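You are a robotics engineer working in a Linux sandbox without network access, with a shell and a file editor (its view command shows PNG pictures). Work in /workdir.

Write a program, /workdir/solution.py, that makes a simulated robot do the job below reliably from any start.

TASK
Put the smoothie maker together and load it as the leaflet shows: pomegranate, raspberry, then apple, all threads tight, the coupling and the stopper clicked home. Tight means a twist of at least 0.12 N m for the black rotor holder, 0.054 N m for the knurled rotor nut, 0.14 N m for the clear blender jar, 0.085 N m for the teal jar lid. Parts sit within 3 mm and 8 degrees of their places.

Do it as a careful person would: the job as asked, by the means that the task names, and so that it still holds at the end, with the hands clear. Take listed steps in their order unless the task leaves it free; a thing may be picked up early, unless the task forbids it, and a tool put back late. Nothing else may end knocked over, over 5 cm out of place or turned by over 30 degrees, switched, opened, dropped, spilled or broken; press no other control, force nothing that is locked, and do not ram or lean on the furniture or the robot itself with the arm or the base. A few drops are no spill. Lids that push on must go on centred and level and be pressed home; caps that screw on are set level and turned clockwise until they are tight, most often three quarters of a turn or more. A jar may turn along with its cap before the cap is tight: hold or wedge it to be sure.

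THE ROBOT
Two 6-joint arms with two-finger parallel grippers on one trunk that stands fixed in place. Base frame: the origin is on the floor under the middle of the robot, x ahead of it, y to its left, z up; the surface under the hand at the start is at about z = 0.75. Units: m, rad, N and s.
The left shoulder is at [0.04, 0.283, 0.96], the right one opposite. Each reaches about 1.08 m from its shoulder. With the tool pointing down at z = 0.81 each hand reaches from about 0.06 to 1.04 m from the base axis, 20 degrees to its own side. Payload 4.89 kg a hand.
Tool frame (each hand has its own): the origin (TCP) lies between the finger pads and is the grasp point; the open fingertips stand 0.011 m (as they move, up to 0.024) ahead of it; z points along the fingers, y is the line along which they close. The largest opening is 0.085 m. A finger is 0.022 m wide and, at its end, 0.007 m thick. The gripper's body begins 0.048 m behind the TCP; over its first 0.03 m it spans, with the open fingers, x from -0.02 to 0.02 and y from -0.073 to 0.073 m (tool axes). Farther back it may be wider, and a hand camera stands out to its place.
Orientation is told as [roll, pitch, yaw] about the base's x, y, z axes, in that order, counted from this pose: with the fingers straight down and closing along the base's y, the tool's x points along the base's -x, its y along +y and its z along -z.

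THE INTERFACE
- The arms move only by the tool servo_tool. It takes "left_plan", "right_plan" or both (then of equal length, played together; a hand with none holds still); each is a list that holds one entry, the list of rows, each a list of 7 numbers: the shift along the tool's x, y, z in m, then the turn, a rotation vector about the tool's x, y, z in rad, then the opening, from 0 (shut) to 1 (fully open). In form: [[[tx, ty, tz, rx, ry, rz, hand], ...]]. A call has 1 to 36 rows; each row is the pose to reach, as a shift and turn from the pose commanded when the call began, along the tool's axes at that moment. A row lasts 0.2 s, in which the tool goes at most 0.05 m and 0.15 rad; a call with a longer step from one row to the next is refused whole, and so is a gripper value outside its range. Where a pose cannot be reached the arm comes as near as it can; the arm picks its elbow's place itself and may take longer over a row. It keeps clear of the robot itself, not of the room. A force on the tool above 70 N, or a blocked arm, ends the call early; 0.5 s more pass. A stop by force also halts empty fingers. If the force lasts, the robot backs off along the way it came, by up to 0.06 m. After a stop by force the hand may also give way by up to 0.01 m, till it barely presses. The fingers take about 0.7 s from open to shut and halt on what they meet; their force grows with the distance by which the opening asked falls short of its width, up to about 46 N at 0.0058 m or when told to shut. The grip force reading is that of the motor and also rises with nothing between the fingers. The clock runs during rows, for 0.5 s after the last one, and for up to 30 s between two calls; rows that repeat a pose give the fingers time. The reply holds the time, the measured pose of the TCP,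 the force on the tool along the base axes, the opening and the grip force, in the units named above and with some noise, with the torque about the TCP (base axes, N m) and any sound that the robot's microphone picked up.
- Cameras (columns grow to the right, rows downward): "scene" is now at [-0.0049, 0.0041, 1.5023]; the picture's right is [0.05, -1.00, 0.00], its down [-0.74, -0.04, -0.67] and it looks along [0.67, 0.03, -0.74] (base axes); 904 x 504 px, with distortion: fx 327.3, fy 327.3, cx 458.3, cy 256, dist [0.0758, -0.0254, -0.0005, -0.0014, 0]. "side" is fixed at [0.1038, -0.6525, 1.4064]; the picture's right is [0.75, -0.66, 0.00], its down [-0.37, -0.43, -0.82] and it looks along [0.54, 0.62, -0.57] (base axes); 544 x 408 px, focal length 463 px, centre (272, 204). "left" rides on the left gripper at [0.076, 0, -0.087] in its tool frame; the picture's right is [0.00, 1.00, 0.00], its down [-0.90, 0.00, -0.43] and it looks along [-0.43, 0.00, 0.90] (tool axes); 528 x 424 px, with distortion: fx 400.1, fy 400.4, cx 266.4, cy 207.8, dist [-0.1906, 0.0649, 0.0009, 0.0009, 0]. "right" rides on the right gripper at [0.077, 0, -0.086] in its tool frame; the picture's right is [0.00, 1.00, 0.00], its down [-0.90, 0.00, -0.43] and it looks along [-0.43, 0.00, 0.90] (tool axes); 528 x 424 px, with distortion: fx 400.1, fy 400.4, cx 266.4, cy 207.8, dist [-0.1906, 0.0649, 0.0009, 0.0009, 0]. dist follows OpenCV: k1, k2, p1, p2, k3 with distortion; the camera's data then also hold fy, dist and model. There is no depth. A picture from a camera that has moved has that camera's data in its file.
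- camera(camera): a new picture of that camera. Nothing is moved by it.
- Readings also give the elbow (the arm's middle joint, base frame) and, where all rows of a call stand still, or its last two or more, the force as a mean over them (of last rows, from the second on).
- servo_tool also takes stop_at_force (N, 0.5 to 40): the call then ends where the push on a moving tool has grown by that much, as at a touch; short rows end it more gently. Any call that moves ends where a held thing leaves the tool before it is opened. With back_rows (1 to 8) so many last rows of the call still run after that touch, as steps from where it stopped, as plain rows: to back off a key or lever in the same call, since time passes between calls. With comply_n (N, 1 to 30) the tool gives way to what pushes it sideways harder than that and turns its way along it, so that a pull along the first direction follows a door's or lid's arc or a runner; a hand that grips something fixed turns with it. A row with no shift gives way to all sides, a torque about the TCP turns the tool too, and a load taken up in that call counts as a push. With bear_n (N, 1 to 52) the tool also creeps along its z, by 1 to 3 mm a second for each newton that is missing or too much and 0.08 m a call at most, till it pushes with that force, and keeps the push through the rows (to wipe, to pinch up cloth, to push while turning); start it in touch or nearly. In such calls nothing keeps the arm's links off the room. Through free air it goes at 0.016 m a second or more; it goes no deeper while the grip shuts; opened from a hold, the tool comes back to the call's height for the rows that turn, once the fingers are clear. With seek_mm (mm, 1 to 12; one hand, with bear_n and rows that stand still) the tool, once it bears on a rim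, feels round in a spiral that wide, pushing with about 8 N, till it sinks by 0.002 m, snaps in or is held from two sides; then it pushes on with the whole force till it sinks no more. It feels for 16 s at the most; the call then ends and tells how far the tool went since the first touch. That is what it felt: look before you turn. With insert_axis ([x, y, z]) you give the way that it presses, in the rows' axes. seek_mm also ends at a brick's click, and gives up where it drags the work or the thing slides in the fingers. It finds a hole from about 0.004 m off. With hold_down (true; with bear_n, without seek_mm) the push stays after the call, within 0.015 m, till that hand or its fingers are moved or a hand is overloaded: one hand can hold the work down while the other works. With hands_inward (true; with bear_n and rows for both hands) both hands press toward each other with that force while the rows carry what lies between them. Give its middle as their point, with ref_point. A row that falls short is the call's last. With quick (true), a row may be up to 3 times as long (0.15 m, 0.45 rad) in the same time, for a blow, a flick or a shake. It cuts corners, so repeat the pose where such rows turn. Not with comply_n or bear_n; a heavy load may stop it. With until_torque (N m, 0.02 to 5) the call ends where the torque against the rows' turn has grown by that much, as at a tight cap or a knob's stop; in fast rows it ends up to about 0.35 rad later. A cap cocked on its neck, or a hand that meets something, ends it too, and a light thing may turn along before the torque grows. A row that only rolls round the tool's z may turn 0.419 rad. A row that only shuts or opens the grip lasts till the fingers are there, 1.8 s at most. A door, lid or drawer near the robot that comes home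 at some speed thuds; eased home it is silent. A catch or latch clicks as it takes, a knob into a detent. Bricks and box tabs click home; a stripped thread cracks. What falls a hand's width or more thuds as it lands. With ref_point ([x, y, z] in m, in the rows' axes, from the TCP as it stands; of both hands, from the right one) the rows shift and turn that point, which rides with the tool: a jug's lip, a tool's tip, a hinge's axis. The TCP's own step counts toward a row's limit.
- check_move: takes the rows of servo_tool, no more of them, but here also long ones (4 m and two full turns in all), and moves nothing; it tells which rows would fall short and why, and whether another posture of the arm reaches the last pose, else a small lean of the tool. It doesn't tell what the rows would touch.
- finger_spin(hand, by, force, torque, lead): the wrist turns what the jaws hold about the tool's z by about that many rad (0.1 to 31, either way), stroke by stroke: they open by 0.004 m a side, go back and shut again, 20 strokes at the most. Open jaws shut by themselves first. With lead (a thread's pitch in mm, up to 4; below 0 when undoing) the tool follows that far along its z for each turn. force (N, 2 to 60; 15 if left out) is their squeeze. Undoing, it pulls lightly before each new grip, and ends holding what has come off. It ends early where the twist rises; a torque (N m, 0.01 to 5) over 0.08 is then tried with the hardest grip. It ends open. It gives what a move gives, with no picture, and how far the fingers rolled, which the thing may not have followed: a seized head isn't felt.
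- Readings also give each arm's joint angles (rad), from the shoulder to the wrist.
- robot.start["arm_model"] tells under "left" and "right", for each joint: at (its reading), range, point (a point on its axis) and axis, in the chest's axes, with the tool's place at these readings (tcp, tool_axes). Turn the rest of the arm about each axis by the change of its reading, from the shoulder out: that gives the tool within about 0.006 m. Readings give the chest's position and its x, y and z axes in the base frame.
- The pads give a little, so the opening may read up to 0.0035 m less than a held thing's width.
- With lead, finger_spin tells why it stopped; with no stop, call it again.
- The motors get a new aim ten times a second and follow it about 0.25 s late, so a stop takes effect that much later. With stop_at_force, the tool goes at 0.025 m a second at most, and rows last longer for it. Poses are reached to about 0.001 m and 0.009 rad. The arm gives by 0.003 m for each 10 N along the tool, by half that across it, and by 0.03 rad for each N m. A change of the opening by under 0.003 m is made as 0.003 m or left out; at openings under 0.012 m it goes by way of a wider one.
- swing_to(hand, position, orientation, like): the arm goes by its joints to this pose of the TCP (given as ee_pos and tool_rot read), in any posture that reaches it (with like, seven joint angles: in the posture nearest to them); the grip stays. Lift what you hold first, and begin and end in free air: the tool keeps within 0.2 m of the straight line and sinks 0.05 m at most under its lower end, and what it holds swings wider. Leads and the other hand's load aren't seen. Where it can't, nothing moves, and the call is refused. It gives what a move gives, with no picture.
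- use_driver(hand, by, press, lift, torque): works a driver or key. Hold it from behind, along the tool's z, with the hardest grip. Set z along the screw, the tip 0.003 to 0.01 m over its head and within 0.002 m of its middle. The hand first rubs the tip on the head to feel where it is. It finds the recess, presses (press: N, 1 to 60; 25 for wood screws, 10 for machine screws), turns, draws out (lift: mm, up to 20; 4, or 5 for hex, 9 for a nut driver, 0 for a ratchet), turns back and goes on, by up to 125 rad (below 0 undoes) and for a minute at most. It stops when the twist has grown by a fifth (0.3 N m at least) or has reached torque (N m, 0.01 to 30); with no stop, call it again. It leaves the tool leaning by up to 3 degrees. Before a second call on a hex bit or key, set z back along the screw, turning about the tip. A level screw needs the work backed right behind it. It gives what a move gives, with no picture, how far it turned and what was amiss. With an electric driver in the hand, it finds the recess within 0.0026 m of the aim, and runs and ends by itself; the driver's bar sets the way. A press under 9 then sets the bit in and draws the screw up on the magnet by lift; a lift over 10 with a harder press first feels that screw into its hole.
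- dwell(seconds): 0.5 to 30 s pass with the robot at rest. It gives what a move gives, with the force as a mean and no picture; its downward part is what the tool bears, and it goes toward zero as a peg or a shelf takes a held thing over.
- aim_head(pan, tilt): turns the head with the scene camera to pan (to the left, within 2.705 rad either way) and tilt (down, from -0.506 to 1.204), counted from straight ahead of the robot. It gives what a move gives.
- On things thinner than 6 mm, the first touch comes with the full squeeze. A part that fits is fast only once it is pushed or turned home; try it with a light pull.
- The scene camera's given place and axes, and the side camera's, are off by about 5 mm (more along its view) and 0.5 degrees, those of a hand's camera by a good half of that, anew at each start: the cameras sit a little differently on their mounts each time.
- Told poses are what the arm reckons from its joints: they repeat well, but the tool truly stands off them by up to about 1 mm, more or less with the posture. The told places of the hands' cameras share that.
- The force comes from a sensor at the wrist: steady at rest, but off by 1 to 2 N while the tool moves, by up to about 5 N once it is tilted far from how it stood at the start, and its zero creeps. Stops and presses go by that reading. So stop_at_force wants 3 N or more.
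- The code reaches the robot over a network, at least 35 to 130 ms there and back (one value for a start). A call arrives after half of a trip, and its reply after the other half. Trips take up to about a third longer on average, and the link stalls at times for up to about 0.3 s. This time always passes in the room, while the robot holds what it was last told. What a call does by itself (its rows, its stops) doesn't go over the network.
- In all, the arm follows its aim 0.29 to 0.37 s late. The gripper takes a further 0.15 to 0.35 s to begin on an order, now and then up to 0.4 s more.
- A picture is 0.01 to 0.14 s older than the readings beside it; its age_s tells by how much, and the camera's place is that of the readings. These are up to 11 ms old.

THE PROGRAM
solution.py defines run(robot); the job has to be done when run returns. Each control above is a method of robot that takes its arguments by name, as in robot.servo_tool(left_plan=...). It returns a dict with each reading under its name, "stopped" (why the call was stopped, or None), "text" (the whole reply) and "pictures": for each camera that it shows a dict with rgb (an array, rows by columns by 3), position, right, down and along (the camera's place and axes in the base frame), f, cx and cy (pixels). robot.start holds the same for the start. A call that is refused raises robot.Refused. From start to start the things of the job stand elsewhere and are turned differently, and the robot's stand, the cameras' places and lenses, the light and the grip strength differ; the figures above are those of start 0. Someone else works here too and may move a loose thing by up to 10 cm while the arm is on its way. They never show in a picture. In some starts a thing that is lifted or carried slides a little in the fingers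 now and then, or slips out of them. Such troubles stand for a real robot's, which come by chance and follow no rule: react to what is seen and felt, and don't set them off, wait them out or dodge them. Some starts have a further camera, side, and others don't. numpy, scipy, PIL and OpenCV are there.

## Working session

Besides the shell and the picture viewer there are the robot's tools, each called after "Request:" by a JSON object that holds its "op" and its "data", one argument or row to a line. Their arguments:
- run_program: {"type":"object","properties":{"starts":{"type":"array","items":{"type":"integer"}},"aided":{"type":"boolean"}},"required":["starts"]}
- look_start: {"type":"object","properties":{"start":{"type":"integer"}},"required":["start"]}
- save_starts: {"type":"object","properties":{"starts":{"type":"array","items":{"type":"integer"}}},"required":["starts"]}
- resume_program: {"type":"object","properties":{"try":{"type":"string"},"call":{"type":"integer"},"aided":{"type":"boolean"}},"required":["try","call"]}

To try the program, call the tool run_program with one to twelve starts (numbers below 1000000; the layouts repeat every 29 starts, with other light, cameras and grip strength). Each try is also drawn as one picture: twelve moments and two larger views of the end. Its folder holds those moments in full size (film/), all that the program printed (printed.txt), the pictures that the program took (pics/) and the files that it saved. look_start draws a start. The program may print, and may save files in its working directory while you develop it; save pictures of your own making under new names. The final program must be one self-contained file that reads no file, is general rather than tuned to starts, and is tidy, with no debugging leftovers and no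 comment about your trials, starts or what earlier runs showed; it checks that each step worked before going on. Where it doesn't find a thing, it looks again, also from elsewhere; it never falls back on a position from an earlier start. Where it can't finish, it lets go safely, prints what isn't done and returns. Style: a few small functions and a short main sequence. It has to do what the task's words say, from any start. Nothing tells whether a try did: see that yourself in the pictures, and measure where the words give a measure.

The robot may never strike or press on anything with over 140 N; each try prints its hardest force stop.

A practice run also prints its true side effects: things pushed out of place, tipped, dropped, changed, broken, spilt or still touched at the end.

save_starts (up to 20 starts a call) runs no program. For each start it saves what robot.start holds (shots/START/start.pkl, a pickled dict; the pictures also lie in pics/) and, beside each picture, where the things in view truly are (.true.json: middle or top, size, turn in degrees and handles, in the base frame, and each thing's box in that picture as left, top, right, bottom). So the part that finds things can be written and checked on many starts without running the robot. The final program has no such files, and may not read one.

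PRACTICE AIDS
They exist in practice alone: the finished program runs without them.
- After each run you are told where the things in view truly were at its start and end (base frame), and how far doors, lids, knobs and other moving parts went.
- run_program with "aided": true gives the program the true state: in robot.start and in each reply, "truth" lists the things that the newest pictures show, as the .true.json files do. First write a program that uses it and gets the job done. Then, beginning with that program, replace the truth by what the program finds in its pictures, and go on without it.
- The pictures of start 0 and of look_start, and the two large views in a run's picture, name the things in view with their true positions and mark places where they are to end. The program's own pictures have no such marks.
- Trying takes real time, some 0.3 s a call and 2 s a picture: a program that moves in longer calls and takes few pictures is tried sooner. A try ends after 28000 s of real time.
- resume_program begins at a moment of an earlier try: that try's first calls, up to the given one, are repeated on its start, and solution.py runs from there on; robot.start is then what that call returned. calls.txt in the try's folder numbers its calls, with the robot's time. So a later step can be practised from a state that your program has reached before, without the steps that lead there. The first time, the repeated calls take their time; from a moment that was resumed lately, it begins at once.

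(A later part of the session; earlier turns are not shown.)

```bash
cd /workdir; cat dev/scene.py dev/bench.py
```

```text
from plan import *
#---
PLAINEST = ("base", "coupling", "lid", "raspberry", "pomegranate", "apple", "ring", "holder", "stopper", "jar", "nut", "rotor")


class Scene:
    """What is known of the table: the parts, which of them are still to be fitted, and everything else on it."""

    def __init__(self, hands):
        self.hands, self.parts, self.todo = hands, kit(), list(ORDER)
        self.base, self.plate = self.parts["base"], self.parts["plate"]
        self.top, self.clutter, self.shifted, self.sightings, self.tuned = None, None, set(), [], False

    def loose(self):
        return [self.parts[name] for name in self.todo]

    def stack(self):
        return [self.base] + [self.parts[name] for name in ORDER if name not in self.todo]

    def mark(self):
        """The topmost part of the machine by which its axis can be seen."""
        return [part for part in self.stack() if part.name in ("base", "coupling", *RIMS)][-1]

    def seat(self, part):
        return np.append(self.base.middle[:2], TABLE + FITS[part.name].home + part.height / 2)

    def seated(self, part):
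        return part.middle is not None and apart(part.middle, self.base.middle) < 0.02

    def clearance(self, part):
        """The height over the table at which the part's foot is well clear of the machine."""
        return max(FITS[part.name].rim, *(other.middle[2] + other.height / 2 - TABLE for other in self.stack())) + 0.018

    def heights(self, *without):
        without += tuple(hand.load for hand in self.hands)
        return stamp(self.clutter, [part for part in self.parts.values() if part not in without and part.middle is not None])

    def room(self, *without):
        return Room(self.heights(*without))

    def fitters(self):
        """The hand nearest to the machine, and the other one if it too can stand upright over all of it."""
        near, far = sorted(self.hands, key=lambda hand: apart(hand.shoulder, self.base.middle))
        return [near, far] if apart(far.shoulder, self.base.middle) < REACH else [near]

    def too_far(self):
        """Whether the base stands beyond the reach of both hands, and is still bare enough to be moved."""
        return apart(self.fitters()[0].shoulder, self.base.middle) > REACH + 0.003 and len(self.stack()) < 3

    def settle(self):
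        """Puts the fitted parts on the base's axis, and the loose ones on what lies under them."""
        for part in self.stack()[1:]:
            part.middle = self.seat(part)
        for part in self.loose():
            if part.middle is not None and (self.plate.outside(part.middle) < 0 or part.foot() < TABLE + 0.012):
                part.middle = part.middle + UP * (TABLE + self.plate.height * (self.plate.outside(part.middle) < 0) - part.foot())

    def acquaint(self, views):
        """Learns from the first pictures of the table how the cameras see it."""
        for hand in self.hands:
            hand.eye.balance([view for view in views if view.eye is hand.eye])
        for name in ("coupling", "lid", "raspberry", "pomegranate", "holder", "stopper"):
            self.sightings.append((self.parts[name].moved(*search(self.parts[name], views, False)[1:]), views))
        calibrate([hand.eye for hand in self.hands], self.sightings)

    def learn(self, views):
        """Finds everything in a set of pictures of the whole table: first where it was last seen, then anywhere."""
        self.plate.score, self.plate.middle, self.plate.axes = search(self.plate, views, False)
        if self.base.score:
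            self.place(self.mark(), *search(self.mark(), views, False, around=self.mark().middle)[1:])
            self.base.axes = fit(self.base, views, self.base.middle, self.base.rests(False)[0], 0.002)[2]
        taken, sought = [self.base] * bool(self.base.score), []
        for part in (self.parts[name] for name in PLAINEST if name in self.todo or not self.base.score):
            found = (0,) if part.middle is None or part.fallen else refine(part, views, part.middle, part.axes)
            note("again", part.name, "%.2f %.2f" % (part.score, found[0])) if part.score else None  #dev
            (taken if found[0] > 0.65 * part.score else sought).append(part)
        for part in sought:
            may_lie = part.name == "jar" or bool(part.score and part.leans)
            score, part.middle, part.axes = best(search(part, views, lying, taken + [self.plate] * part.lone)
                                                 for lying in {False, may_lie})
            note("sought", part.name, "%.2f" % score, part.lies(), part.middle, err(part, part.middle), tilt(part)) if part.score else None  #dev
            if score < max(0.4 * part.score, 0.15):
                part.middle = None
                raise Trouble(f"the {part.name} is not to be seen")
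            part.score = part.score or score
            taken.append(part)
        ring, rotor, board = (self.parts[name] for name in ("ring", "rotor", "board"))
        if board.middle is None:
            along = (rotor.middle - ring.middle) * [1, 1, 0]
            board.middle, board.axes = np.append((ring.middle + along / 2)[:2], TABLE + 0.0035), swing(np.eye(3)[0], unit(along))
            ring.middle[2], rotor.middle[2] = (TABLE + part.floors[0] + part.height / 2 for part in (ring, rotor))
        self.settle()
        self.top, self.clutter = chart(views, self.parts.values())

    def place(self, part, middle, axes):
        part.middle, part.axes = middle, axes
        if part in self.stack():
            self.base.middle = np.append(middle[:2], self.base.middle[2])
        self.settle()

    def locate(self, part, view):
        """Finds the part again in a picture of the place where it was."""
        found = refine(part, [view], part.middle, part.axes)
        others = [other for other in [self.base, *self.loose()] if other.middle is not None and apart(other.middle, part.middle) > 0.005]
        farther = search(part, [view], part.lies(), others, part.middle)
        score, middle, axes = farther if farther[0] > found[0] + 0.1 else found
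        note("locate", part.name, "was %.2f" % part.score, "near %.2f" % found[0], "far %.2f" % farther[0], err(part, middle), "moved", mm(middle - part.middle))  #dev
        if score < 0.45 * part.score:
            raise Trouble(f"the {part.name} is not where it was")
        if part.name in FACES and axes[:, 2] @ part.axes[:, 2] < 0:
            axes = axes @ OVER
        if part in self.stack() and part.name in RIMS:
            middle = trace(view, middle, [(radius, z - part.height / 2) for radius, z in RIMS[part.name]])[1]
        self.place(part, middle, axes)

    def examine(self, part, view):
        """Tells from a close picture how a fallen part has come to rest. Which end of a lying one is its top stays open."""
        standing, lying = (refine(part, [view], *fit(part, [view], np.append(part.middle[:2], heights[0]), attitudes, 0.03)[1:])
                           for attitudes, heights in map(part.rests, (False, True)))
        self.place(part, *(lying if lying[0] > standing[0] + 0.03 else standing)[1:])
        if part.stands() and upside_down(part, view):
            part.axes = part.axes @ OVER
        note("EXAMINED", part.name, "%.2f %.2f" % (standing[0], lying[0]), "seen %.0f" % np.degrees(np.arccos(part.axes[2, 2].clip(-1, 1))), "true", tilt(part), err(part, part.middle))  #dev
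        part.fallen = False

    def fitting(self, part):
        """A way to take the part from straight above when its turn has come, or None if it has to be moved first."""
        if not part.stands() or racked(part) or abs(self.plate.outside(part.middle)) < part.radius + 0.002:
            return None
        gone = self.loose()[:self.todo.index(part.name) + 1]
        heights = stamp(self.heights(*gone), [other.moved(self.seat(other), np.eye(3)) for other in gone[:-1]])
        return next((plan for plan in options(part, self.fitters(), Room(heights), [0.0]) if plan.margin > 1), None)

    def base_grip(self, base):
        return next(iter(options(base, self.fitters(), self.room(*self.stack()), [0.0])), None)

    def spots(self, part):
        """Free places for the part, the best first."""
        space = ndimage.distance_transform_edt(self.top & (self.heights(part) == 0)) * CELL
        spots = lattice(np.array([0.6, 0.0, TABLE]), (0.22, 0.4), 0.02).reshape(-1, 3)
        spots = spots[np.any([(apart(spots, hand.shoulder) < 0.82) & (spots @ [0.5, hand.sign, 0] > 0) for hand in self.fitters()], 0)]
        spots = spots[(beneath(space, spots) > part.radius + 0.015) & (apart(spots, self.base.middle) > 0.15)]
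        return spots[np.argsort(0.03 * apart(spots, part.middle) - beneath(space, spots).clip(0, part.radius + 0.045))]

    def errand(self, part):
        """A way to take the part to a free place from which it can go on, or None."""
        room, spots = self.room(part), self.spots(part)[:90:3]
        plans = options(part, self.hands, room, TILTS)
        for plan in sorted(plans, key=lambda plan: (plan.margin < 2, not rights(part, plan)))[:12]:
            for p, R, after in placings(part, plan, room, spots):
                if self.fitting(after) if after.stands() else any(rights(after, then) and then.margin > 2
                                                                  for then in options(after, self.hands, room, TILTS)):
                    return plan._replace(put=(p, R))

    def next_errand(self, parts):
        """The part to move so that these can be fitted: one of them, or else one that stands in their way."""
        stuck = sorted((part for part in parts if not self.fitting(part)), key=lambda part: part.name == "jar")
        near = [part for part in self.loose() if part not in stuck and part.name not in self.shifted
                and any(apart(part.middle, other.middle) < 0.13 for other in stuck)]
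        for least, candidates in ((2, stuck + near), (1, stuck)):
            for part in candidates:
                plan = self.errand(part)
                if plan and plan.margin >= least:
                    return part
        if stuck:
            raise Trouble(f"no way to take the {stuck[0].name}")
from see import *
#---
CELL = 0.002
SPOTS = lattice(np.array([0.7, 0.0, TABLE]), (0.6, 0.8), CELL)


def cells(points):
    """Column and row in the map for each point."""
    return (points[..., 1::-1] - SPOTS[0, 0, 1::-1]) / CELL


def beneath(image, points):
    column, row = np.moveaxis(np.int32(cells(points).round()), -1, 0)
    return image[..., row.clip(0, SPOTS.shape[0] - 1), column.clip(0, SPOTS.shape[1] - 1)]


def stamp(heights, things):
    heights = heights.copy()
    for solid in sorted((solid for thing in things for solid in thing.solids()), key=lambda solid: solid[:, 2].max()):
        np.maximum(heights, fill(np.zeros_like(heights), cells(solid), solid[:, 2].max() - TABLE), out=heights)
    return heights


def chart(views, things):
    """Where the table's top is, and how high everything stands on it that is no part of the job."""
    bare, odd, white = np.zeros((3, *SPOTS.shape[:2]), bool)
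    for view in views:
        pixels = view.project(SPOTS)
        known = np.zeros(view.tones.shape[:2], np.float32)
        for solid in (solid for thing in things for solid in thing.solids()):
            fill(known, view.project(solid), 1)
        seen = view.shows(pixels, 2)
        unknown = seen & (sample(grow(known, 5), pixels) < 0.5)
        bare |= seen & (sample(view.likeness("wood"), pixels) > 0.5)
        white |= unknown & (sample(view.likeness("white"), pixels) > 0.5)
        odd |= unknown
    wood = grow(np.uint8(bare), 5, cv2.MORPH_OPEN)
    top = grow(fill(np.zeros(bare.shape, np.float32), np.argwhere(wood)[:, ::-1], 1), 6, cv2.MORPH_ERODE) > 0
    clutter = grow(grow(np.uint8(top & odd & ~bare), 2, cv2.MORPH_CLOSE), 4, cv2.MORPH_OPEN) > 0
    # Wide white things are the leaflets, which lean back from their front edges.
    sheets = grow(grow(np.uint8(clutter & white), 8, cv2.MORPH_CLOSE), 14, cv2.MORPH_OPEN)
    slope = np.zeros(bare.shape, np.float32)
    for row in range(1, len(slope)):
        slope[row] = (slope[row - 1] + 2 * CELL) * ((sheets[row] > 0) | (slope[row - 1] > 0) & (wood[row] == 0))
    return top, np.maximum(np.float32(0.085) * (clutter & (grow(slope, 4) == 0)), cv2.dilate(slope.clip(0, 0.28), np.ones((9, 15))))


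class Room:
    """Tells how well the arm, and what it holds, keep off everything on the table."""

    MARGINS = (0.002, 0.004, 0.008, 0.014)

    def __init__(self, heights):
        self.near = np.array([grow(heights + margin * (heights > 0.017), round(margin / CELL)) for margin in self.MARGINS])
        self.wide = cv2.dilate(heights, np.ones((51, 51)))

    def margin(self, arm, poses, shape):
        """How many of the margins the shape, given in the tool's axes, keeps in all poses; -1 where the arm can't go."""
        if not all(arm.reaches(*pose) for pose in poses):
            return -1
        links = np.vstack([arm.links(*pose) for pose in poses])
        if (links[:, 2] < TABLE + 0.065 + beneath(self.wide, links)).any():
            return -1
        points = np.vstack([shape @ R.T + p for p, R in poses])
        return int((points[:, 2] > TABLE + beneath(self.near, points)).all(1).sum())
```

```bash
cd /workdir; cat dev/see.py
```

```text
from kin import *
#---
# Middle and half-width of each colour as (brightness, redness, yellowness), relative to the table's wood.
COLOURS = {
    "wood": ((-0.1, 0.0, 0.0), (1.0, 0.05, 0.13)),
    "timber": ((-0.2, 0.0, 0.08), (1.1, 0.06, 0.2)),
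    "neutral": ((0.1, 0.0, -0.25), (0.9, 0.12, 0.12)),
    "white": ((0.4, 0.0, -0.24), (0.55, 0.12, 0.11)),
    "steel": ((-0.2, 0.0, -0.27), (0.9, 0.1, 0.13)),
    "black": ((-1.3, 0.0, -0.29), (0.85, 0.15, 0.17)),
    "glass": ((0.0, -0.1, -0.13), (0.8, 0.07, 0.14)),
    "orange": ((-0.4, 0.13, 0.65), (1.0, 0.3, 0.36)),
    "teal": ((-0.3, -0.8, -0.23), (1.2, 0.55, 0.25)),
    "pink": ((-0.4, 1.15, -0.52), (0.7, 0.65, 0.3)),
    "red": ((-1.1, 0.95, -0.33), (0.65, 0.6, 0.25)),
    "cream": ((0.1, -0.1, 0.03), (0.7, 0.06, 0.2)),
}
# Radius and height of the round edges by which a fitted part shows where the machine's axis is.
RIMS = {"holder": [(0.008, 0.038), (0.025, 0.038), (0.0294, 0.025)], "ring": [(0.0294, 0.005), (0.025, 0.0135), (0.008, 0.0135)],
        "jar": [(0.0294, 0.122), (0.0255, 0.122)], "lid": [(0.0295, 0.021), (0.0095, 0.021)]}
# For the parts whose outline doesn't tell which way up they are: the radius of a circle that is plain on one face and marked
# on the other, the least contrast of the marking, and whether that is on the top (bits of fruit) or below (a bore, a step).
FACES = {"coupling": (0.004, 0.5, False), "nut": (0.003, 0.2, False), "lid": (0.019, 0.11, False), "stopper": (0.0093, 0.05, False),
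         "pomegranate": (0.01, 0.125, True), "raspberry": (0.01, 0.07, True), "apple": (0.01, 0.04, True)}
OVER = np.diag([1.0, -1.0, -1.0])


def drum(radius, low, high):
    angle = np.arange(32) * np.pi / 16
    return np.array([(radius * np.cos(a), radius * np.sin(a), z) for a in angle for z in (low, high)])


def block(x, y, low, high):
    return np.array(list(itertools.product((-x, x), (-y, y), (low, high))))


def housing():
    corners = drum(0.026, 0.0, 0.064)
    return corners + np.sign(corners.round(6)) * [1, 1, 0] * (0.029 - 0.09 * corners[:, 2:])


class Part:
    """A thing on the table: convex pieces of known colour, and where its middle is and how it lies."""

    def __init__(self, name, pieces, top=None, turns=1, floors=(0.0,), leans=(np.pi / 2,), lone=False):
        corners = np.vstack([points for _, points in pieces])
        self.name, self.turns, self.floors, self.leans, self.lone = name, turns, floors, leans, lone
        self.radius, self.height = corners[:, 1].max(), corners[:, 2].max()
        self.pieces, self.top = ([(colour, points - UP * self.height / 2) for colour, points in p] for p in (pieces, top or pieces))
        self.score, self.middle, self.axes, self.fallen = 0.0, None, np.eye(3), False

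    def solids(self):
        return [points @ self.axes.T + self.middle for colour, points in self.pieces if colour]

    def moved(self, middle, axes):
        twin = copy.copy(self)
        twin.middle, twin.axes = middle, axes
        return twin

    def heading(self):
        x, y, _ = self.axes[:, 2 if self.lies() else 0]
        return np.arctan2(y, x)

    def corners(self):
        return np.vstack([points for _, points in self.pieces])

    def outside(self, points):
        """How far the points lie outside its outline, seen from above."""
        ways = turn(UP * self.heading()) @ drum(1, 0, 0)[::4].T
        return ((points - self.middle) @ ways - (self.corners() @ self.axes.T @ ways).max(0)).max(-1)

    def lies(self):
        return abs(self.axes[2, 2]) < 0.7

    def stands(self):
        return self.axes[2, 2] >= 0.7

    def foot(self):
        return self.middle[2] - (self.radius if self.lies() else self.height / 2)

    def rests(self, lying):
        """The attitudes and the heights of the middle in which it can come to rest."""
        if lying:
            return [turn(UP * k * np.pi / 12) @ turn([0, lean, 0]) for lean in self.leans for k in range(24)], [TABLE + self.radius]
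        return [turn(UP * k * np.pi / 12) for k in range(self.turns)], [TABLE + floor + self.height / 2 for floor in self.floors]


def kit():
    puck, plate = drum(0.023, 0, 0.026), (0.0, 0.007)
    return {part.name: part for part in [
        Part("base", [("neutral", housing()), ("neutral", drum(0.035, 0.06, 0.076))], turns=6, leans=()),
        Part("coupling", [("orange", drum(0.0102, 0, 0.014))]),
        Part("holder", [("black", drum(0.0294, 0, 0.025)), ("black", drum(0.024, 0, 0.038)), ("black", drum(0.002, 0, 0.055))]),
        Part("ring", [("pink", drum(0.0294, 0, 0.005)), (None, drum(0.0228, 0.003, 0.003))], floors=(0.016, 0.0), leans=()),
        Part("rotor", [("steel", drum(0.0065, 0, 0.01)), ("steel", block(0.02, 0.002, 0.003, 0.007)),
                       ("steel", block(0.002, 0.02, 0.003, 0.007))], turns=6, floors=(0.016, 0.0), leans=(), lone=True),
        Part("nut", [("steel", drum(0.0104, 0, 0.012))], lone=True),
        Part("jar", [("teal", drum(0.0294, 0, 0.014)), ("glass", drum(0.0285, 0.014, 0.122))],
             top=[("white", drum(0.0294, 0.118, 0.122)), (None, drum(0.0255, 0.121, 0.121))]),
        Part("pomegranate", [("red", puck)], floors=plate),
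        Part("raspberry", [("pink", puck)], floors=plate),
        Part("apple", [("cream", puck)], floors=plate),
        Part("lid", [("teal", drum(0.0255, 0, 0.007)), ("teal", drum(0.0295, 0.007, 0.021))]),
        Part("stopper", [("white", drum(0.0095, 0, 0.007)), ("white", drum(0.0125, 0.007, 0.018))], leans=(np.pi / 2, 1.05), lone=True),
        Part("plate", [("white", block(0.12, 0.0425, 0, 0.007))], turns=12),
        Part("board", [("timber", block(0.088, 0.04, 0, 0.007))]),
    ]}


class Eye:
    """What is learnt about a hand's camera: how it sits on its mount, and how the table looks in it."""

    def __init__(self):
        self.mount, self.wood = np.zeros(6), np.zeros(3)

    def balance(self, views):
        tones = np.vstack([view.tones[::4, ::4].reshape(-1, 3) for view in views])
        self.wood = np.median(tones[(np.abs(tones - [5.0, 0.0, 0.32]) < [1.0, 0.15, 0.2]).all(1)], axis=0)


class View:
    def __init__(self, picture, eye):
        self.eye, self.lens = eye, picture
        self.position = np.array(picture["position"])
        self.axes = np.array([picture["right"], picture["down"], picture["along"]])
        r, g, b = cv2.split(np.log(cv2.GaussianBlur(picture["rgb"].astype(np.float32), (0, 0), 0.8) + 8))
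        self.tones = np.dstack([(r + g + b) / 3, r - g - 0.6 * (g - b), g - b])

    def project(self, points):
        q = (points - self.position) @ self.axes.T @ turn(self.eye.mount[3:]) - self.eye.mount[:3]
        xy = np.clip(q[..., :2] / np.maximum(q[..., 2:], 1e-3), -1.2, 1.2)
        k1, k2, p1, p2 = self.lens["dist"][:4]
        r2 = (xy ** 2).sum(-1, keepdims=True)
        xy = xy * (1 + k1 * r2 + k2 * r2 ** 2 + 2 * xy @ [[p2], [p1]]) + r2 * [p2, p1]
        return xy * [self.lens["f"], self.lens["fy"]] + [self.lens["cx"], self.lens["cy"]]

    def shows(self, pixels, margin=0):
        """Whether these pixels lie in the picture and clear of the open fingers."""
        rows, columns = self.tones.shape[:2]
        aside = np.abs(pixels[..., 0] - columns / 2) + margin
        low = pixels[..., 1] + margin
        return (aside < columns / 2) & (pixels[..., 1] > margin) & (low < np.where(aside < 125, rows, 270))

    def likeness(self, colour, window=np.s_[:]):
        middle, width = np.float32(COLOURS[colour])
        off = (((self.tones[window] - np.float32(self.eye.wood) - middle) / width) ** 2).sum(-1)
        return 1 / (1 + off ** 3)

    def grain(self):
        """The run of the edges at each pixel, whichever of their sides is the brighter."""
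        x, y = (cv2.Sobel(self.tones, -1, *order) for order in ((1, 0), (0, 1)))
        return np.dstack([(x * x - y * y).sum(-1), (2 * x * y).sum(-1)]) / ((x * x + y * y).sum(-1, keepdims=True) + 0.06)

    def drift(self, later, pixels):
        """By how many pixels the edges round these pixels have shifted in a later picture."""
        mask = np.zeros(self.tones.shape[:2], np.float32)
        for pixel in np.int32(pixels).tolist():
            cv2.circle(mask, pixel, 7, 1, -1)
        score = cv2.matchTemplate(later.grain(), (self.grain() * mask[..., None])[40:-40, 40:-40], cv2.TM_CCORR)
        return np.linalg.norm(np.subtract(np.unravel_index(score.argmax(), score.shape), 40))

    def contrast(self, centres, radius):
        """How much the picture changes across level circles, at points all round each."""
        circles = (centres + drum(radius + gap, 0, 0)[::2] for gap in (-0.0005, 0.0005))
        inner, outer = (cv2.remap(self.tones, np.float32(self.project(circle)), None, cv2.INTER_LINEAR) for circle in circles)
        return np.linalg.norm(outer - inner, axis=-1)

    def stencils(self, pieces, centre):
        """The outline of the pieces per colour, about their centre: positive inside, negative just outside."""
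        pieces = [(colour, self.project(points + centre) - self.project(centre)) for colour, points in pieces]
        band = int(1.6 / np.linalg.norm(centre - self.position)) + 2
        half = int(min(max(np.abs(outline).max() for _, outline in pieces), 250)) + band + 2
        masks = {colour: np.zeros((2 * half + 1,) * 2, np.uint8) for colour, _ in pieces if colour}
        for colour, outline in pieces:
            fill(masks[colour or pieces[0][0]], outline + half, 255 if colour else 0)
        for colour, mask in masks.items():
            inside = np.float32(mask) / 255
            around = grow(inside, band) - inside
            yield colour, cv2.GaussianBlur(inside / max(inside.sum(), 1) - around / max(around.sum(), 1), (0, 0), 1.2)

    def agreement(self, part, spots, axes, typical):
        """How well the picture shows the part with its middle at each spot, and whether it could show it."""
        facing = axes[:, 2] @ unit(self.position - typical) > 0.7
        pieces = [(colour, points @ axes.T) for colour, points in (part.top if facing else part.pieces)]
        rise = UP * pieces[0][1][:, 2].mean()
        pixels = self.project(spots + rise)
        seen = self.shows(pixels, min(250 * part.radius / np.linalg.norm(typical - self.position), 30))
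        if not seen.any():
            return np.zeros(seen.shape), seen
        stencils = list(self.stencils([(colour, points - rise) for colour, points in pieces], typical + rise))
        half = len(stencils[0][1]) // 2 + 2
        left, top, right, bottom = np.int32([*np.maximum(pixels[seen].min(0) - half, 0), *pixels[seen].max(0) + half])
        window = np.s_[top:bottom, left:right]
        score = np.mean([cv2.filter2D(self.likeness(colour, window), -1, stencil) for colour, stencil in stencils], 0)
        if part.lone and typical[2] < TABLE + 0.025:
            score = np.sqrt(score.clip(0) * cv2.filter2D(self.likeness("timber", window), -1, -stencils[0][1]).clip(0))
        return sample(score, pixels - [left, top]) * seen, seen


def fill(image, points, value):
    smooth = cv2.LINE_AA if image.dtype == np.uint8 else cv2.LINE_8
    return cv2.fillConvexPoly(image, cv2.convexHull(np.int32(np.round(points * 16))), value, smooth, 4)


def grow(image, radius, how=cv2.MORPH_DILATE):
    return cv2.morphologyEx(image, how, cv2.getStructuringElement(cv2.MORPH_ELLIPSE, (2 * radius + 1,) * 2))


def sample(image, pixels):
    return ndimage.map_coordinates(image, [pixels[..., 1], pixels[..., 0]], order=1)


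def lattice(middle, reach, step):
    x, y = (np.arange(-r, r + step / 2, step) for r in np.broadcast_to(reach, 2))
    return middle + np.stack(np.meshgrid(x, y, 0.0, indexing="ij"), -1)[:, :, 0]


def evidence(part, views, spots, axes, typical=None):
    """The mean agreement of the views that could show the part; what few of many views cover counts less."""
    scores, seen = zip(*(view.agreement(part, spots, axes, np.append(view.position[:2], spots[0, 0, 2]) if typical is None else typical)
                         for view in views))
    return np.sum(scores, 0) / (np.sum(seen, 0) + (0.8 if len(views) > 4 else 1e-6))


def best(found):
    return max(found, key=lambda option: option[0])


def fit(part, views, guess, attitudes, reach=0.012):
    """The best score, middle and axes of the part near a guess."""
    spots = lattice(guess, reach, reach / 40)
    scores = [evidence(part, views, spots, axes, guess) for axes in attitudes]
    return best((score.max(), spots.reshape(-1, 3)[score.argmax()], axes) for score, axes in zip(scores, attitudes))


def refine(part, views, guess, axes):
    """As fit, and with the turn about the vertical found to a degree or two where that matters."""
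    score, guess, axes = fit(part, views, guess, [axes])
    for step in (0.09, 0.03) if part.turns > 1 or abs(axes[2, 2]) < 0.7 else ():
        score, guess, axes = fit(part, views, guess, [turn(UP * k * step) @ axes for k in (-1, 0, 1)], 0.008)
    return score, guess, axes


def trace(view, guess, rims):
    """How well, and with which centre near a guess, level circles of (radius, height over it) lie on the edges in the picture."""
    spots = lattice(guess, 0.01, 0.0004).reshape(-1, 1, 3)
    score = np.mean([np.tanh(view.contrast(spots + UP * z, radius) / 0.25).mean(-1) for radius, z in rims], 0)
    return score.max(), spots[score.argmax(), 0]


def upside_down(part, view):
    radius, least, on_top = FACES[part.name]
    spots = lattice(part.middle + UP * part.height / 2, 0.002, 0.0004).reshape(-1, 1, 3)
    note("face", part.name, "%.3f" % np.median(view.contrast(spots, radius), -1).max(), least)  #dev
    return (np.median(view.contrast(spots, radius), -1).max() > least) != on_top


def search(part, views, lying, taken=(), around=None):
    """The best score, middle and axes of the part around a place, or anywhere on the table, away from the things taken."""
    attitudes, heights = part.rests(lying)
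    found = []
    for z in heights if around is None else around[2:]:
        spots = lattice(np.array([0.75, 0.0, z]), (0.45, 0.7), 0.004) if around is None else lattice(around, 0.12, 0.003)
        score = np.max([evidence(part, views, spots, axes) for axes in attitudes[::2]], 0)
        for other in taken:
            score[other.outside(spots) < 0.008] = 0
        peaks = np.flatnonzero(score == ndimage.maximum_filter(score, 13))
        found += [fit(part, views, guess, attitudes) for guess in spots.reshape(-1, 3)[peaks[np.argsort(-score.flat[peaks])[:3]]]]
    return refine(part, views, *best(found)[1:])


def calibrate(eyes, sightings):
    """Finds how the cameras sit on their mounts from (part, views) pairs: all views must put a part in one place."""
    marks = []
    for k, (part, views) in enumerate(sightings):
        for view in views:
            score, middle, _ = fit(part, [view], part.middle, [part.axes], 0.016)
            marks += [(k, view, view.project(middle))] * int(score > 0.35)
    places = np.array([part.middle for part, _ in sightings])
    loose = np.array([[0.05, 0.05, 0.004 if len(part.floors) > 1 else 0.0003] for part, _ in sightings])
    spread = np.concatenate([np.tile(np.repeat([0.003, 0.006], 3), len(eyes)), loose.ravel()])

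    def misses(x):
        values = x * spread
        for eye, mount in zip(eyes, values[:6 * len(eyes)].reshape(-1, 6)):
            eye.mount = mount
        shifted = places + values[6 * len(eyes):].reshape(-1, 3)
        return np.concatenate([x] + [(view.project(shifted[k]) - pixel) / 0.7 for k, view, pixel in marks])

    misses(optimize.least_squares(misses, np.zeros(len(spread)), loss="soft_l1").x)
```

```bash
cd /workdir; cat dev/hand.py dev/plan.py
```

```text
from bench import *
#---
class Trouble(Exception):
    """A step did not go as it should."""


def fingertips(opening):
    """How far the fingertips stand ahead of the TCP."""
    return np.interp(opening, [0.02, 0.03, 0.046, 0.059, 0.07, 0.085], [0.0241, 0.0236, 0.0217, 0.019, 0.0162, 0.0109])


@functools.lru_cache
def gripper(*openings):
    """Points on the outside of the gripper and its camera, in the tool's axes."""
    across = np.linspace(-0.02, 0.02, 5)
    points = [*itertools.product(np.linspace(-0.055, 0.11, 17), across, (-0.08, -0.1, -0.125)),
              *itertools.product(np.linspace(0.06, 0.11, 6), across, [-0.07]),
              *itertools.product(across, np.linspace(-0.04, 0.04, 9), [-0.048]), *drum(0.042, -0.078, -0.14), *drum(0.042, -0.095, -0.115)]
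    for opening, back in itertools.product(openings, np.arange(0, 0.076, 0.0075)):
        wide = np.interp(back, [0.035, 0.06], [0.011, 0.02])
        out = opening / 2 + np.interp(back, [0, 0.012, 0.032, 0.05, 0.075], [0.007, 0.012, 0.016, 0.035, 0.066 - 0.38 * opening])
        sides = np.outer((1, -1), np.linspace(opening / 2, out, 3)).flat
        points += itertools.product(np.linspace(-wide, wide, 4), sides, [fingertips(opening) - back])
    return np.array(points)


class Hand(Arm):
    """An arm that knows its camera and its load, and finds its way through the room."""

    def __init__(self, robot, side):
        super().__init__(robot, side)
        self.eye, self.load, self.offset, self.axes, self.sight = Eye(), None, np.zeros(3), np.eye(3), None
        self.rest = np.array([0.32, 0.62 * self.sign, 1.12]), upright(0)

    def shape(self):
        if self.load is None:
            return gripper(self.opening)
        return np.vstack([gripper(float(self.read("gripper_width"))), self.load.corners() @ self.axes.T + self.offset])

    def carried(self):
        """The load where it now is."""
        p, R = self.pose()
        return self.load.moved(p + R @ self.offset, R @ self.axes)

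    def holding(self, middle, axes):
        """The tool's pose that gives the load this place."""
        R = axes @ self.axes.T
        return middle - R @ self.offset, R

    def snap(self):
        return View(self.robot.camera(camera=self.side)["pictures"][self.side], self.eye)

    def take_up(self, part, p):
        """Notes how the part lies in the fingers, which have shut on it at p, and how it looks there."""
        p, R = np.append(p[:2], self.pose()[0][2]), self.pose()[1]
        self.load, self.offset, self.axes = part, R.T @ (part.middle - p), R.T @ part.axes
        view, points = self.snap(), part.corners() @ self.axes.T + self.offset
        clear = np.abs(np.abs(points[:, 1]) - self.read("gripper_width") / 2 - 0.004) > 0.007
        self.sight, self.clicked = (view, view.project(points[clear] @ R.T + p)), False

    def slid(self):
        view, pixels = self.sight
        drift = view.drift(self.snap(), pixels)
        held(self, "held %.1f" % drift)  #dev
        return drift > 5

    def plumb(self, p, roll):
        """The upright attitude over p with this roll of the wrist."""
        return self.attitude([self.posture(p, DOWN)[0][0], 0, 0, roll])

    def go(self, p, R=None, **options):
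        for allowed in (0.005, 0.02):
            stopped = self.line(p, R, **options)
            if stopped and (self.load or "left the tool" not in stopped):
                break
            if np.linalg.norm(self.pose()[0] - p) < allowed and not stopped:
                return
        raise Trouble(f"the {self.side} hand was stopped: {stopped or 'it fell short'}")

    def steady(self, p, R):
        """Goes to p and makes up for what the joints' friction leaves over."""
        for _ in range(6):
            self.go(p, R, step=0.01)
            if np.linalg.norm(self.pose()[0] - p) < 0.0003:
                return

    def raised(self, p, R, height):
        """The pose at another height, drawn toward an easy one as far as the reach asks."""
        above, easy = (np.append(p[:2], height), R), np.array([0.58, 0.36 * self.sign, height])
        poses = [above, *self.between(above, (easy, self.plumb(easy, 0.9 * self.roll(p, R))), 0.008)]
        return next((pose for pose in poses if self.reaches(*pose)), above)

    def travel(self, room, p, R):
        """Goes up, over and down, as low as leaves room all the way."""
        start, shape = self.pose(), self.shape()
        wanted = np.clip(min(room.margin(self, [pose], shape) for pose in (start, (p, R))), 0, 3)
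        hang = -min((shape @ attitude[2]).min() for attitude in (start[1], R))
        heights = np.arange(max(start[0][2], p[2], TABLE + 0.065 + hang), 1.26, 0.025)
        for least, height in itertools.product((wanted, min(wanted, 1)), heights):
            corners = [self.raised(*start, height), self.raised(p, R, height), (p, R)]
            up, over, down = (self.between(*leg, 0.015) for leg in zip([start] + corners, corners))
            if room.margin(self, [pose for pose in up[1:] if self.reaches(*pose)] + over + down, shape) >= least:
                for corner in corners[int(height < start[0][2] + 0.002):]:
                    self.go(*corner, step=0.02 if corner[0][2] < self.pose()[0][2] - 0.005 else 0.04)
                return
        raise Trouble(f"the {self.side} hand finds no way")

    def look(self, room, target, distance, roll):
        """A picture of the target from as nearly above as the arm can manage, with about this roll of the wrist."""
        shape = gripper(self.opening, 0.085)
        for inward in np.arange(0, 2.0, 0.15):
            eye = target + distance * unit(UP + inward * unit((self.shoulder - target) * [1, 1, 0]))
            poses = [pose for pose in gazes(eye, target) if room.margin(self, [pose], shape) > 3]
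            if poses:
                self.travel(room, *min(poses, key=lambda pose: abs(self.roll(*pose) - roll)))
                self.grip(0.085)
                return self.snap()
        raise Trouble(f"the {self.side} hand finds no place to look from")

    def touch(self, p, force=4):
        """Goes slowly to p and tells whether something was felt on the way."""
        stopped = self.line(p, step=0.003, stop_at_force=force)
        if stopped and "as much as was asked" not in stopped:
            raise Trouble(f"the {self.side} hand was stopped: {stopped}")
        return bool(stopped)
from hand import *
#---
# For each part, in the leaflet's order: its width in the grip and the height of the fingertips over its foot; the height of
# its foot over the table when it is caught on a rim, when it has been set on in line, and when it is home; its twist.
Fit = collections.namedtuple("Fit", "width tips rim rest home twist", defaults=[None] * 4)
FITS = {
    "base": Fit(0.075, 0.065),
    "coupling": Fit(0.0204, 0.005, 0.074, 0.0707, 0.066),
    "holder": Fit(0.0588, 0.014, 0.073, 0.069, 0.066, 0.18),
    "ring": Fit(0.006, 0.0015, 0.104, 0.103, 0.0905),
    "rotor": Fit(0.0264, 0.001, 0.1217, 0.104, 0.104),
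    "nut": Fit(0.0209, 0.003, 0.1213, 0.1187, 0.115, 0.085),
    "jar": Fit(0.0588, 0.097, 0.104, 0.1015, 0.0955, 0.19),
    "pomegranate": Fit(0.046, 0.014, 0.2175, 0.2035, 0.127),
    "raspberry": Fit(0.046, 0.014, 0.2175, 0.2035, 0.153),
    "apple": Fit(0.046, 0.014, 0.2175, 0.2035, 0.179),
    "lid": Fit(0.059, 0.0095, 0.2172, 0.2153, 0.2095, 0.125),
    "stopper": Fit(0.025, 0.009, 0.2303, 0.2253, 0.224),
}
ORDER = list(FITS)[1:]
SLACK, HOVER, REACH = 0.014, 0.05, 0.85
TILTS = [0.0] + [sign * tilt for tilt in (0.18, 0.34, 0.48, 0.62, 0.78) for sign in (1, -1)]
Plan = collections.namedtuple("Plan", "hand p R width margin put", defaults=[None] * 2)


def racked(part):
    return part.name == "ring" and part.foot() > TABLE + 0.012


def grasps(part, tilts):
    """Tool poses that have the standing part between the pads, with the width that it has there."""
    width, tips = FITS[part.name][:2]
    aside = (part.radius - width / 2) * (part.name == "ring")
    yaws = part.heading() + (np.arange(0.5, 4) * np.pi / 2 if part.name == "rotor" else np.arange(24) * np.pi / 12)
    for tilt, yaw in itertools.product(tilts, yaws):
        R = upright(yaw) @ turn([0, tilt, 0])
        corner = 0.011 * abs(np.sin(tilt))
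        height = max(part.foot() + tips - corner, min(part.foot(), TABLE + 0.007) + 0.001 + corner)
        tip = np.append(part.middle[:2] + R[:2, 2] * 0.008, height) + R[:, 1] * aside
        yield tip - R[:, 2] * fingertips(width), R, width


def lying_grasps(part, tilts):
    """The same for a part that lies on its side: the hand may lean along it and roll round it."""
    width, axis = FITS[part.name].width, part.axes[:, 2]
    for tilt, roll, yaw in itertools.product(tilts, (0, 0.2, -0.2, 0.36, -0.36, 0.5, -0.5), (0, np.pi)):
        R = turn(axis * roll) @ upright(part.heading() + yaw) @ turn([0, tilt, 0])
        below = 0.011 * abs(R[2, 0]) + (width / 2 + SLACK) * abs(R[2, 1]) + 0.0015
        depth = min(0.011, 0.4 * part.height, (part.radius - below) / -R[2, 2])
        tip = part.middle - axis * (R[:, 2] @ axis) * max(part.height / 2 - 0.025, 0) / 0.7 + R[:, 2] * depth
        if depth > 0.001:
            yield tip - R[:, 2] * fingertips(width), R, width


def rack_grasps(ring, _):
    """The same for the ring on its stand, whose boss leaves room inside the ring only for a corner of a fingertip."""
    for k, side, pitch in itertools.product(range(24), (1, -1), (0.4, -0.4)):
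        out = side * upright(k * np.pi / 12)[:, 1]
        R = turn(np.cross(UP, out) * 0.35) @ turn(out * pitch) @ upright(k * np.pi / 12)
        corner = ring.middle + out * (ring.radius - 0.0033) - UP * 0.0015
        yield corner - R[:, 2] * fingertips(0) + R[:, 0] * np.copysign(0.01, R[2, 0]), R, 0.004


def way_in(p, R, lift=0.0):
    return [(p + UP * lift, R), (p + UP * 0.02, R), (p - R[:, 2] * HOVER / 2, R), (p - R[:, 2] * HOVER, R)]


def options(part, hands, room, tilts):
    """The ways to take the part that keep off everything else, the roomiest and most upright first."""
    found = []
    kind = rack_grasps if racked(part) else lying_grasps if part.lies() else grasps
    for (p, R, width), hand in itertools.product(kind(part, tilts), hands):
        margin = room.margin(hand, way_in(p, R), gripper(width, width + SLACK)) if hand.reaches(p, R) else 0
        if margin > 0:
            cost = 2.5 * np.hypot(*R[:2, 2]) - min(margin, 3.3) + 0.05 * abs(hand.roll(p, R) - 1.5) + apart(p, hand.shoulder)
            found.append((cost, Plan(hand, p, R, width, margin)))
    return [plan for _, plan in sorted(found, key=lambda option: option[0])]


def setting(part, plan):
    """The turn that puts the part on its foot, or else on its side, as far as the grasp allows; and its middle's height then."""
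    axis = part.axes[:, 2]
    for aim in (UP, unit((axis if part.lies() else -plan.R[:, 2]) * [1, 1, 0]), axis):
        Q = swing(axis, aim)
        height = part.radius if abs(aim[2]) < 0.7 else part.height / 2
        needed = 0.001 - ((gripper(plan.width, plan.width + SLACK) @ plan.R.T + plan.p - part.middle) @ Q[2]).min()
        if aim @ Q @ axis > 0.9 and Q[2] @ plan.R[:, 2] < -0.55 and needed < height + 0.008:
            break
    return Q, max(height, needed)


def rights(part, plan):
    """Whether the grasp allows the part to be put on its foot, or on its side if it is upside down."""
    return setting(part, plan)[0][2] @ part.axes[:, 2] > min(part.axes[2, 2] + 0.5, 0.7)


def placings(part, plan, room, spots):
    """Poses in which the hand can put the part down, and the part as it then is; on its side, its top points at the arm."""
    hand, (tip, height) = plan.hand, setting(part, plan)
    shape = np.vstack([gripper(plan.width, plan.width + SLACK), (part.corners() @ part.axes.T + part.middle - plan.p) @ plan.R])
    turns = [turn(UP * k * np.pi / 12) @ tip for k in range(24)]
    wrist = hand.posture(plan.p, plan.R)[0] * [0, 1, 0, 1]
    for middle in spots + UP * height:
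        poses = [(middle + Q @ (plan.p - part.middle), Q @ plan.R, part.moved(middle, Q @ part.axes)) for Q in turns]
        poses.sort(key=lambda pose: (max(0.8 - pose[2].axes[:, 2] @ unit(hand.shoulder - middle), 0) * pose[2].lies(),
                                     np.abs(hand.posture(*pose[:2])[0] - wrist) @ [0, 1, 2, 0.3]))
        yield from itertools.islice((pose for pose in poses if room.margin(hand, way_in(*pose[:2], 0.008), shape) > 3), 1)
```

```bash
cd /workdir; cat dev/kin.py; cat dev/tail.py; cat build.py nn.sh sub.py
```

```text
import collections
import contextlib
import copy
import functools
import itertools

import cv2
import numpy as np
from scipy import ndimage, optimize
from scipy.spatial.transform import Rotation

UP = np.array([0.0, 0.0, 1.0])
TABLE = 0.75
DOWN = np.diag([-1.0, 1.0, -1.0])
EYE = np.array([0.076, 0.0, -0.087])
GAZE = np.array([-0.30, 0.0, 0.954])


def unit(v):
    return v / max(np.linalg.norm(v), 1e-9)


def apart(a, b):
    return np.linalg.norm((a - b)[..., :2], axis=-1)


def turn(rotvec):
    return Rotation.from_rotvec(rotvec).as_matrix()


def swing(a, b):
    """The shortest rotation that takes direction a to direction b."""
    normal = np.cross(a, b)
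    return turn(normal * np.arctan2(np.linalg.norm(normal), a @ b) / max(np.linalg.norm(normal), 1e-9))


def upright(yaw):
    return turn(UP * yaw) @ DOWN


class Arm:
    def __init__(self, robot, side):
        self.robot, self.side, self.reading = robot, side, robot.start
        self.sign = 1 if side == "left" else -1
        self.shoulder = np.array([0.06, 0.42 * self.sign, 0.96])
        self.opening, self.clicked, self.idle = 0.085, False, 0.0

    def read(self, name):
        return np.array(self.reading[f"{self.side}_{name}"])

    def pose(self):
        return self.read("ee_pos"), Rotation.from_euler("xyz", self.read("tool_rot")).as_matrix() @ DOWN

    def posture(self, p, R):
        """Shoulder pan, wrist pitch, wrist yaw and wrist roll; and the corners of the arm from the flange to the forearm."""
        wrist = p - 0.242 * R[:, 2]
        x, y, _ = wrist - self.shoulder
        pan = np.arctan2(y, x) + np.arcsin(0.134 * self.sign / max(np.hypot(x, y), 0.14))
        ahead, across = np.array([[np.cos(pan), np.sin(pan), 0], [-np.sin(pan), np.cos(pan), 0]])
        pitch = np.arctan2(R[:, 2] @ ahead, -R[2, 2])
        link = np.cos(pitch) * ahead + np.sin(pitch) * UP
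        angles = np.array([pan, pitch, np.arcsin(R[:, 2] @ across), np.arctan2(-R[:, 1] @ link, -R[:, 0] @ link)])
        return angles, np.array([p - 0.17 * R[:, 2], wrist, wrist - 0.1 * link, wrist - 0.1 * link + 0.134 * self.sign * across])

    def roll(self, p, R):
        return self.posture(p, R)[0][3]

    def reaches(self, p, R):
        angles, corners = self.posture(p, R)
        x, y, z = corners[3] - self.shoulder
        return (np.linalg.norm([x, y, max(z, 0)]) > 0.33 and np.linalg.norm([x, y, z]) < 0.808
                and all(np.abs(angles[1:]) < [1.2, 1.0, 2.95]) and corners[1] @ [0.6, self.sign, 0] > 0)

    def links(self, p, R):
        corners = self.posture(p, R)[1]
        return np.vstack([np.linspace(corners[:3], corners[1:], 3).reshape(-1, 3), np.linspace(corners[3], self.shoulder, 9)[1:4]])

    @staticmethod
    def attitude(angles):
        pan, pitch, yaw, roll = angles
        return Rotation.from_euler("ZYX", [pan, -pitch, yaw]).as_matrix() @ upright(roll)

    def between(self, start, goal, step=0.04):
        """Poses along a straight line, with the wrist turning the way that its joints allow."""
        a, b = self.posture(*start)[0], self.posture(*goal)[0]
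        n = int(max(np.linalg.norm(goal[0] - start[0]) / step, np.abs(b - a).sum() / 0.13)) + 1
        return [(start[0] + (goal[0] - start[0]) * k, self.attitude(a + (b - a) * k)) for k in np.arange(1, n + 1) / n]

    def rows(self, rows, **options):
        plan = [[float(x) for x in (*row, self.opening / 0.085)] for row in rows]
        self.reading = self.robot.servo_tool(**{f"{self.side}_plan": [plan]}, **options)
        self.clicked |= "snap" in self.reading["text"].partition("heard:")[2]
        return self.reading["stopped"]

    def torque(self):
        return self.read("wrist_torque")[2] - self.idle

    def rest_torque(self):
        self.rows([np.zeros(6)] * 3)
        return self.torque()

    def tare(self):
        self.idle += np.mean([self.rest_torque() for _ in range(3)])

    def follow(self, poses, **options):
        for i in range(0, len(poses), 30):
            p0, R0 = self.pose()
            rows = [(*R0.T @ (p - p0), *Rotation.from_matrix(R0.T @ R).as_rotvec()) for p, R in poses[i:i + 30]]
            if self.rows(rows, **options):
                return self.reading["stopped"]

    def line(self, p, R=None, step=0.04, **options):
        start = self.pose()
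        return self.follow(self.between(start, (p, start[1] if R is None else R), step), **options)

    def grip(self, opening):
        if self.opening != min(opening, 0.085):
            self.opening = min(float(opening), 0.085)
            self.rows([np.zeros(6)])


def gazes(eye, target):
    """Tool poses that put the hand's camera at eye with the target clear of the fingers."""
    for yaw in np.arange(0, 6.28, 0.26):
        R = swing(-UP, unit(target - eye)) @ upright(yaw) @ swing(GAZE, UP)
        yield eye - R @ EYE, R


# ---- development only ----
KEY={'base':'motor base','ring':'sealing ring','rotor':'steel rotor','pomegranate':'pomegranate puck','raspberry':'raspberry puck','apple':'apple puck','coupling':'coupling','holder':'holder','nut':'rotor nut','jar':'blender jar','lid':'jar lid','stopper':'stopper','plate':'white plate','board':'drying board'}
class G: seen={}; hold=set(); truth={}; notes=None; n=0; t=0; pic=0
def note(*a):
    G.notes.write(f'[{G.n} t{G.t:.0f} p{G.pic}] '+' '.join(str(x.round(4).tolist()).replace(' ','') if isinstance(x,np.ndarray) else ('%.3f'%x if isinstance(x,float) else str(x)) for x in a)+'\n')
def mm(v): return (np.asarray(v)*1000).round(1)
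def true(part): return np.array(G.truth[part.name]['centre']) if part.name in G.truth else np.full(3,np.nan)
def tilt(part): return G.truth.get(part.name,{}).get('tilt')
def err(part,middle): return 'e'+str(mm(middle-true(part)).tolist()).replace(' ','') if part.name in G.truth else ''
def said(rep): return [l[:170] for l in rep['text'].split('\n') if not l.startswith(('left','right','chest','head','t:'))] or ''
def extra(hand): return said(hand.reading)
def done(scene,part): note('DONE',part and part.name); save(scene); G.hold={p.name for p in scene.stack()[1:]}
def held(hand,tag):
    p,R=hand.pose(); note(tag,hand.load.name,'true',mm(R.T@(true(hand.load)-p)-hand.offset),'tilt',tilt(hand.load),'w',hand.read('gripper_width'))
STATE=None
def restore(scene):
    import pickle,zlib,base64
    if not STATE or scene.tuned: return False
    scene.tuned=scene.sightings=True
    d=pickle.loads(zlib.decompress(base64.b64decode(STATE))); G.n,G.pic,G.truth=d['n'],0,d['truth']
    for h,e,o in zip(scene.hands,d['eyes'],d['openings']): (h.eye.mount,h.eye.wood),h.opening=e,o
    for n,(s,m,a) in d['parts'].items(): scene.parts[n].score,scene.parts[n].middle,scene.parts[n].axes=s,m,a
    scene.top,scene.clutter,scene.todo,scene.shifted=d['top'],d['clutter'],d['todo'],d['shifted']
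    for h in scene.hands: h.reading=h.robot.dwell(seconds=0.5)
    return True
class Log:
    def __init__(s,r): s._r=r; s.start=r.start; s.Refused=r.Refused; s.f=open('log.txt','w',buffering=1); G.notes=open('notes.txt','w',buffering=1); G.truth={}; G.n=0; G.pic=0
    def __getattr__(s,name):
        fn=getattr(s._r,name)
        def call(**kw):
            rep=fn(**kw); G.n+=1; G.pic+=name=='camera'
            for t in rep.get('truth') or []:
                for k,n in KEY.items():
                    if n in t['name']:
                        if k in G.truth and k not in G.hold and np.linalg.norm(np.subtract(t['centre'],G.truth[k]['centre']))>0.0016: note('MOVED',k,mm(np.subtract(t['centre'],G.truth[k]['centre'])),'tilt',t['tilt'],'last seen',G.seen.get(k),'at',t['centre'])
                        G.truth[k]=t; G.seen[k]=G.n
            hs=[h for h in ('left','right') if h+'_plan' in kw or kw.get('hand')==h]
            o=' '.join(f'{k}={v}' for k,v in kw.items() if not k.endswith('_plan') and k!='ref_point')
            ln=f'{G.n} {name[:6]} {o} '
            if 't' in rep:
                G.t=rep['t']; ln+=f"t{rep['t']} "
                for h in hs:
                    if h+'_plan' in kw: ln+=f"n{len(kw[h+'_plan'][0])} g{kw[h+'_plan'][0][-1][6]*85:.0f} "
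                    ln+=f"{h[0].upper()} {rep[h+'_ee_pos']} {rep[h+'_tool_rot']} F{rep[h+'_ft_force']} T{rep[h+'_wrist_torque']} w{rep[h+'_gripper_width']} ".replace(', ',',')
                ln+=str(said(rep))
                if 'heard' in rep['text'] or (rep['stopped'] and 'asked' not in rep['stopped']): note('>>',said(rep))
            s.f.write(ln+'\n'); return rep
        return call
def dump(scene,trouble):
    import traceback
    note('TROUBLE',trouble,[f.name for f in traceback.extract_tb(trouble.__traceback__)][1:]); save(scene)
def save(scene):
    import pickle
    pickle.dump(dict(n=G.n,openings=[h.opening for h in scene.hands],parts={n:(p.score,p.middle,p.axes) for n,p in scene.parts.items()},top=scene.top,clutter=scene.clutter,todo=scene.todo,shifted=scene.shifted,truth=G.truth,eyes=[(h.eye.mount,h.eye.wood) for h in scene.hands],readings=[{k:v for k,v in h.reading.items() if k!='pictures'} for h in scene.hands]),open(f'scene{G.n}.pkl','wb'))
import sys,re
final=len(sys.argv)>1 and sys.argv[1]=='final'
out=open('dev/kin.py').read().rstrip()
for n in ('see','bench','hand','plan','scene','job'):
    out+='\n\n\n'+open(f'dev/{n}.py').read().split('#---\n')[1].rstrip()
out+='\n'
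if final: out=''.join(l for l in out.splitlines(True) if not l.rstrip().endswith('#dev'))
else:
    out+=open('dev/tail.py').read()
    for a in sys.argv[1:]:
        if a.endswith('.pkl'):
            import zlib,base64
            out+='STATE=%r\n'%base64.b64encode(zlib.compress(open(a,'rb').read(),9)).decode()
        else: out+=open(a).read()
open('solution.py','w').write(out); compile(out,'solution.py','exec'); print(len(out.splitlines()),'lines')
#!/bin/bash
# nn.sh run start pattern
grep -E "${3:-.}" runs/$1_start$2/notes.txt | grep -v -E "${4:-tighten}" | cut -c1-${5:-175}
def sub(f,*pairs):
    f='/workdir/dev/'+f+'.py'; s=open(f).read()
    for a,b in pairs:
        assert s.count(a)==1,(f,a,s.count(a))
        s=s.replace(a,b)
    open(f,'w').write(s)
```

```bash
cd /workdir; ls runs | tail -40 | tr '\n' ' '; echo; grep -h EXAMINED runs/05*/notes.txt runs/06*/notes.txt | awk '{print $5,$6,$7,$9,$11,$12}' | sort | awk '{m=($2>$3)?$2:$3; print $1,m,$2,$3,$4,$5,$6}' | sort -k1,1 -k2,2n | awk '{c[$1]++; if(c[$1]<=6) print}'
```

```text
054_start10 054_start12 054_start14 054_start2 054_start23 054_start24 054_start28 054_start4 054_start6 055_start14 056_start14 057_start14 058_start14 059_start11 059_start2 059_start28 059_start4 059_start7 059_start9 060_start16 060_start20 060_start3 060_start7 061_start13 061_start15 061_start16 061_start17 061_start18 061_start19 061_start21 061_start22 061_start25 061_start27 061_start5 061_start8 062_start25 063_start18 063_start27 064_start18 064_start27 
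coupling 0.60 0.60 0.46 180 180 e[-0.3,-0.6,0.0]
coupling 0.77 0.77 0.60 180 180 e[0.9,0.3,0.0]
coupling 0.81 0.68 0.81 90 90 e[-0.7,2.0,0.2]
coupling 0.82 0.69 0.82 90 90 e[-0.3,-0.8,0.2]
coupling 0.84 0.69 0.84 90 90 e[-1.8,0.2,0.2]
coupling 0.88 0.88 0.73 0 0 e[-1.0,-0.7,0.0]
nut 0.37 0.37 0.33 0 0 e[0.7,1.4,0.0]
nut 0.54 0.46 0.54 90 90 e[-0.1,-1.0,0.4]
nut 0.74 0.72 0.74 90 180 e[0.2,0.6,4.4]
pomegranate 0.83 0.83 0.59 0 0 e[0.7,0.6,0.0]
pomegranate 0.83 0.83 0.59 180 180 e[-0.3,-0.8,0.0]
stopper 0.16 0.16 0.16 0 59 e[-0.3,1.0,-3.0]
stopper 0.74 0.64 0.74 90 90 e[-0.7,2.2,-0.5]
```

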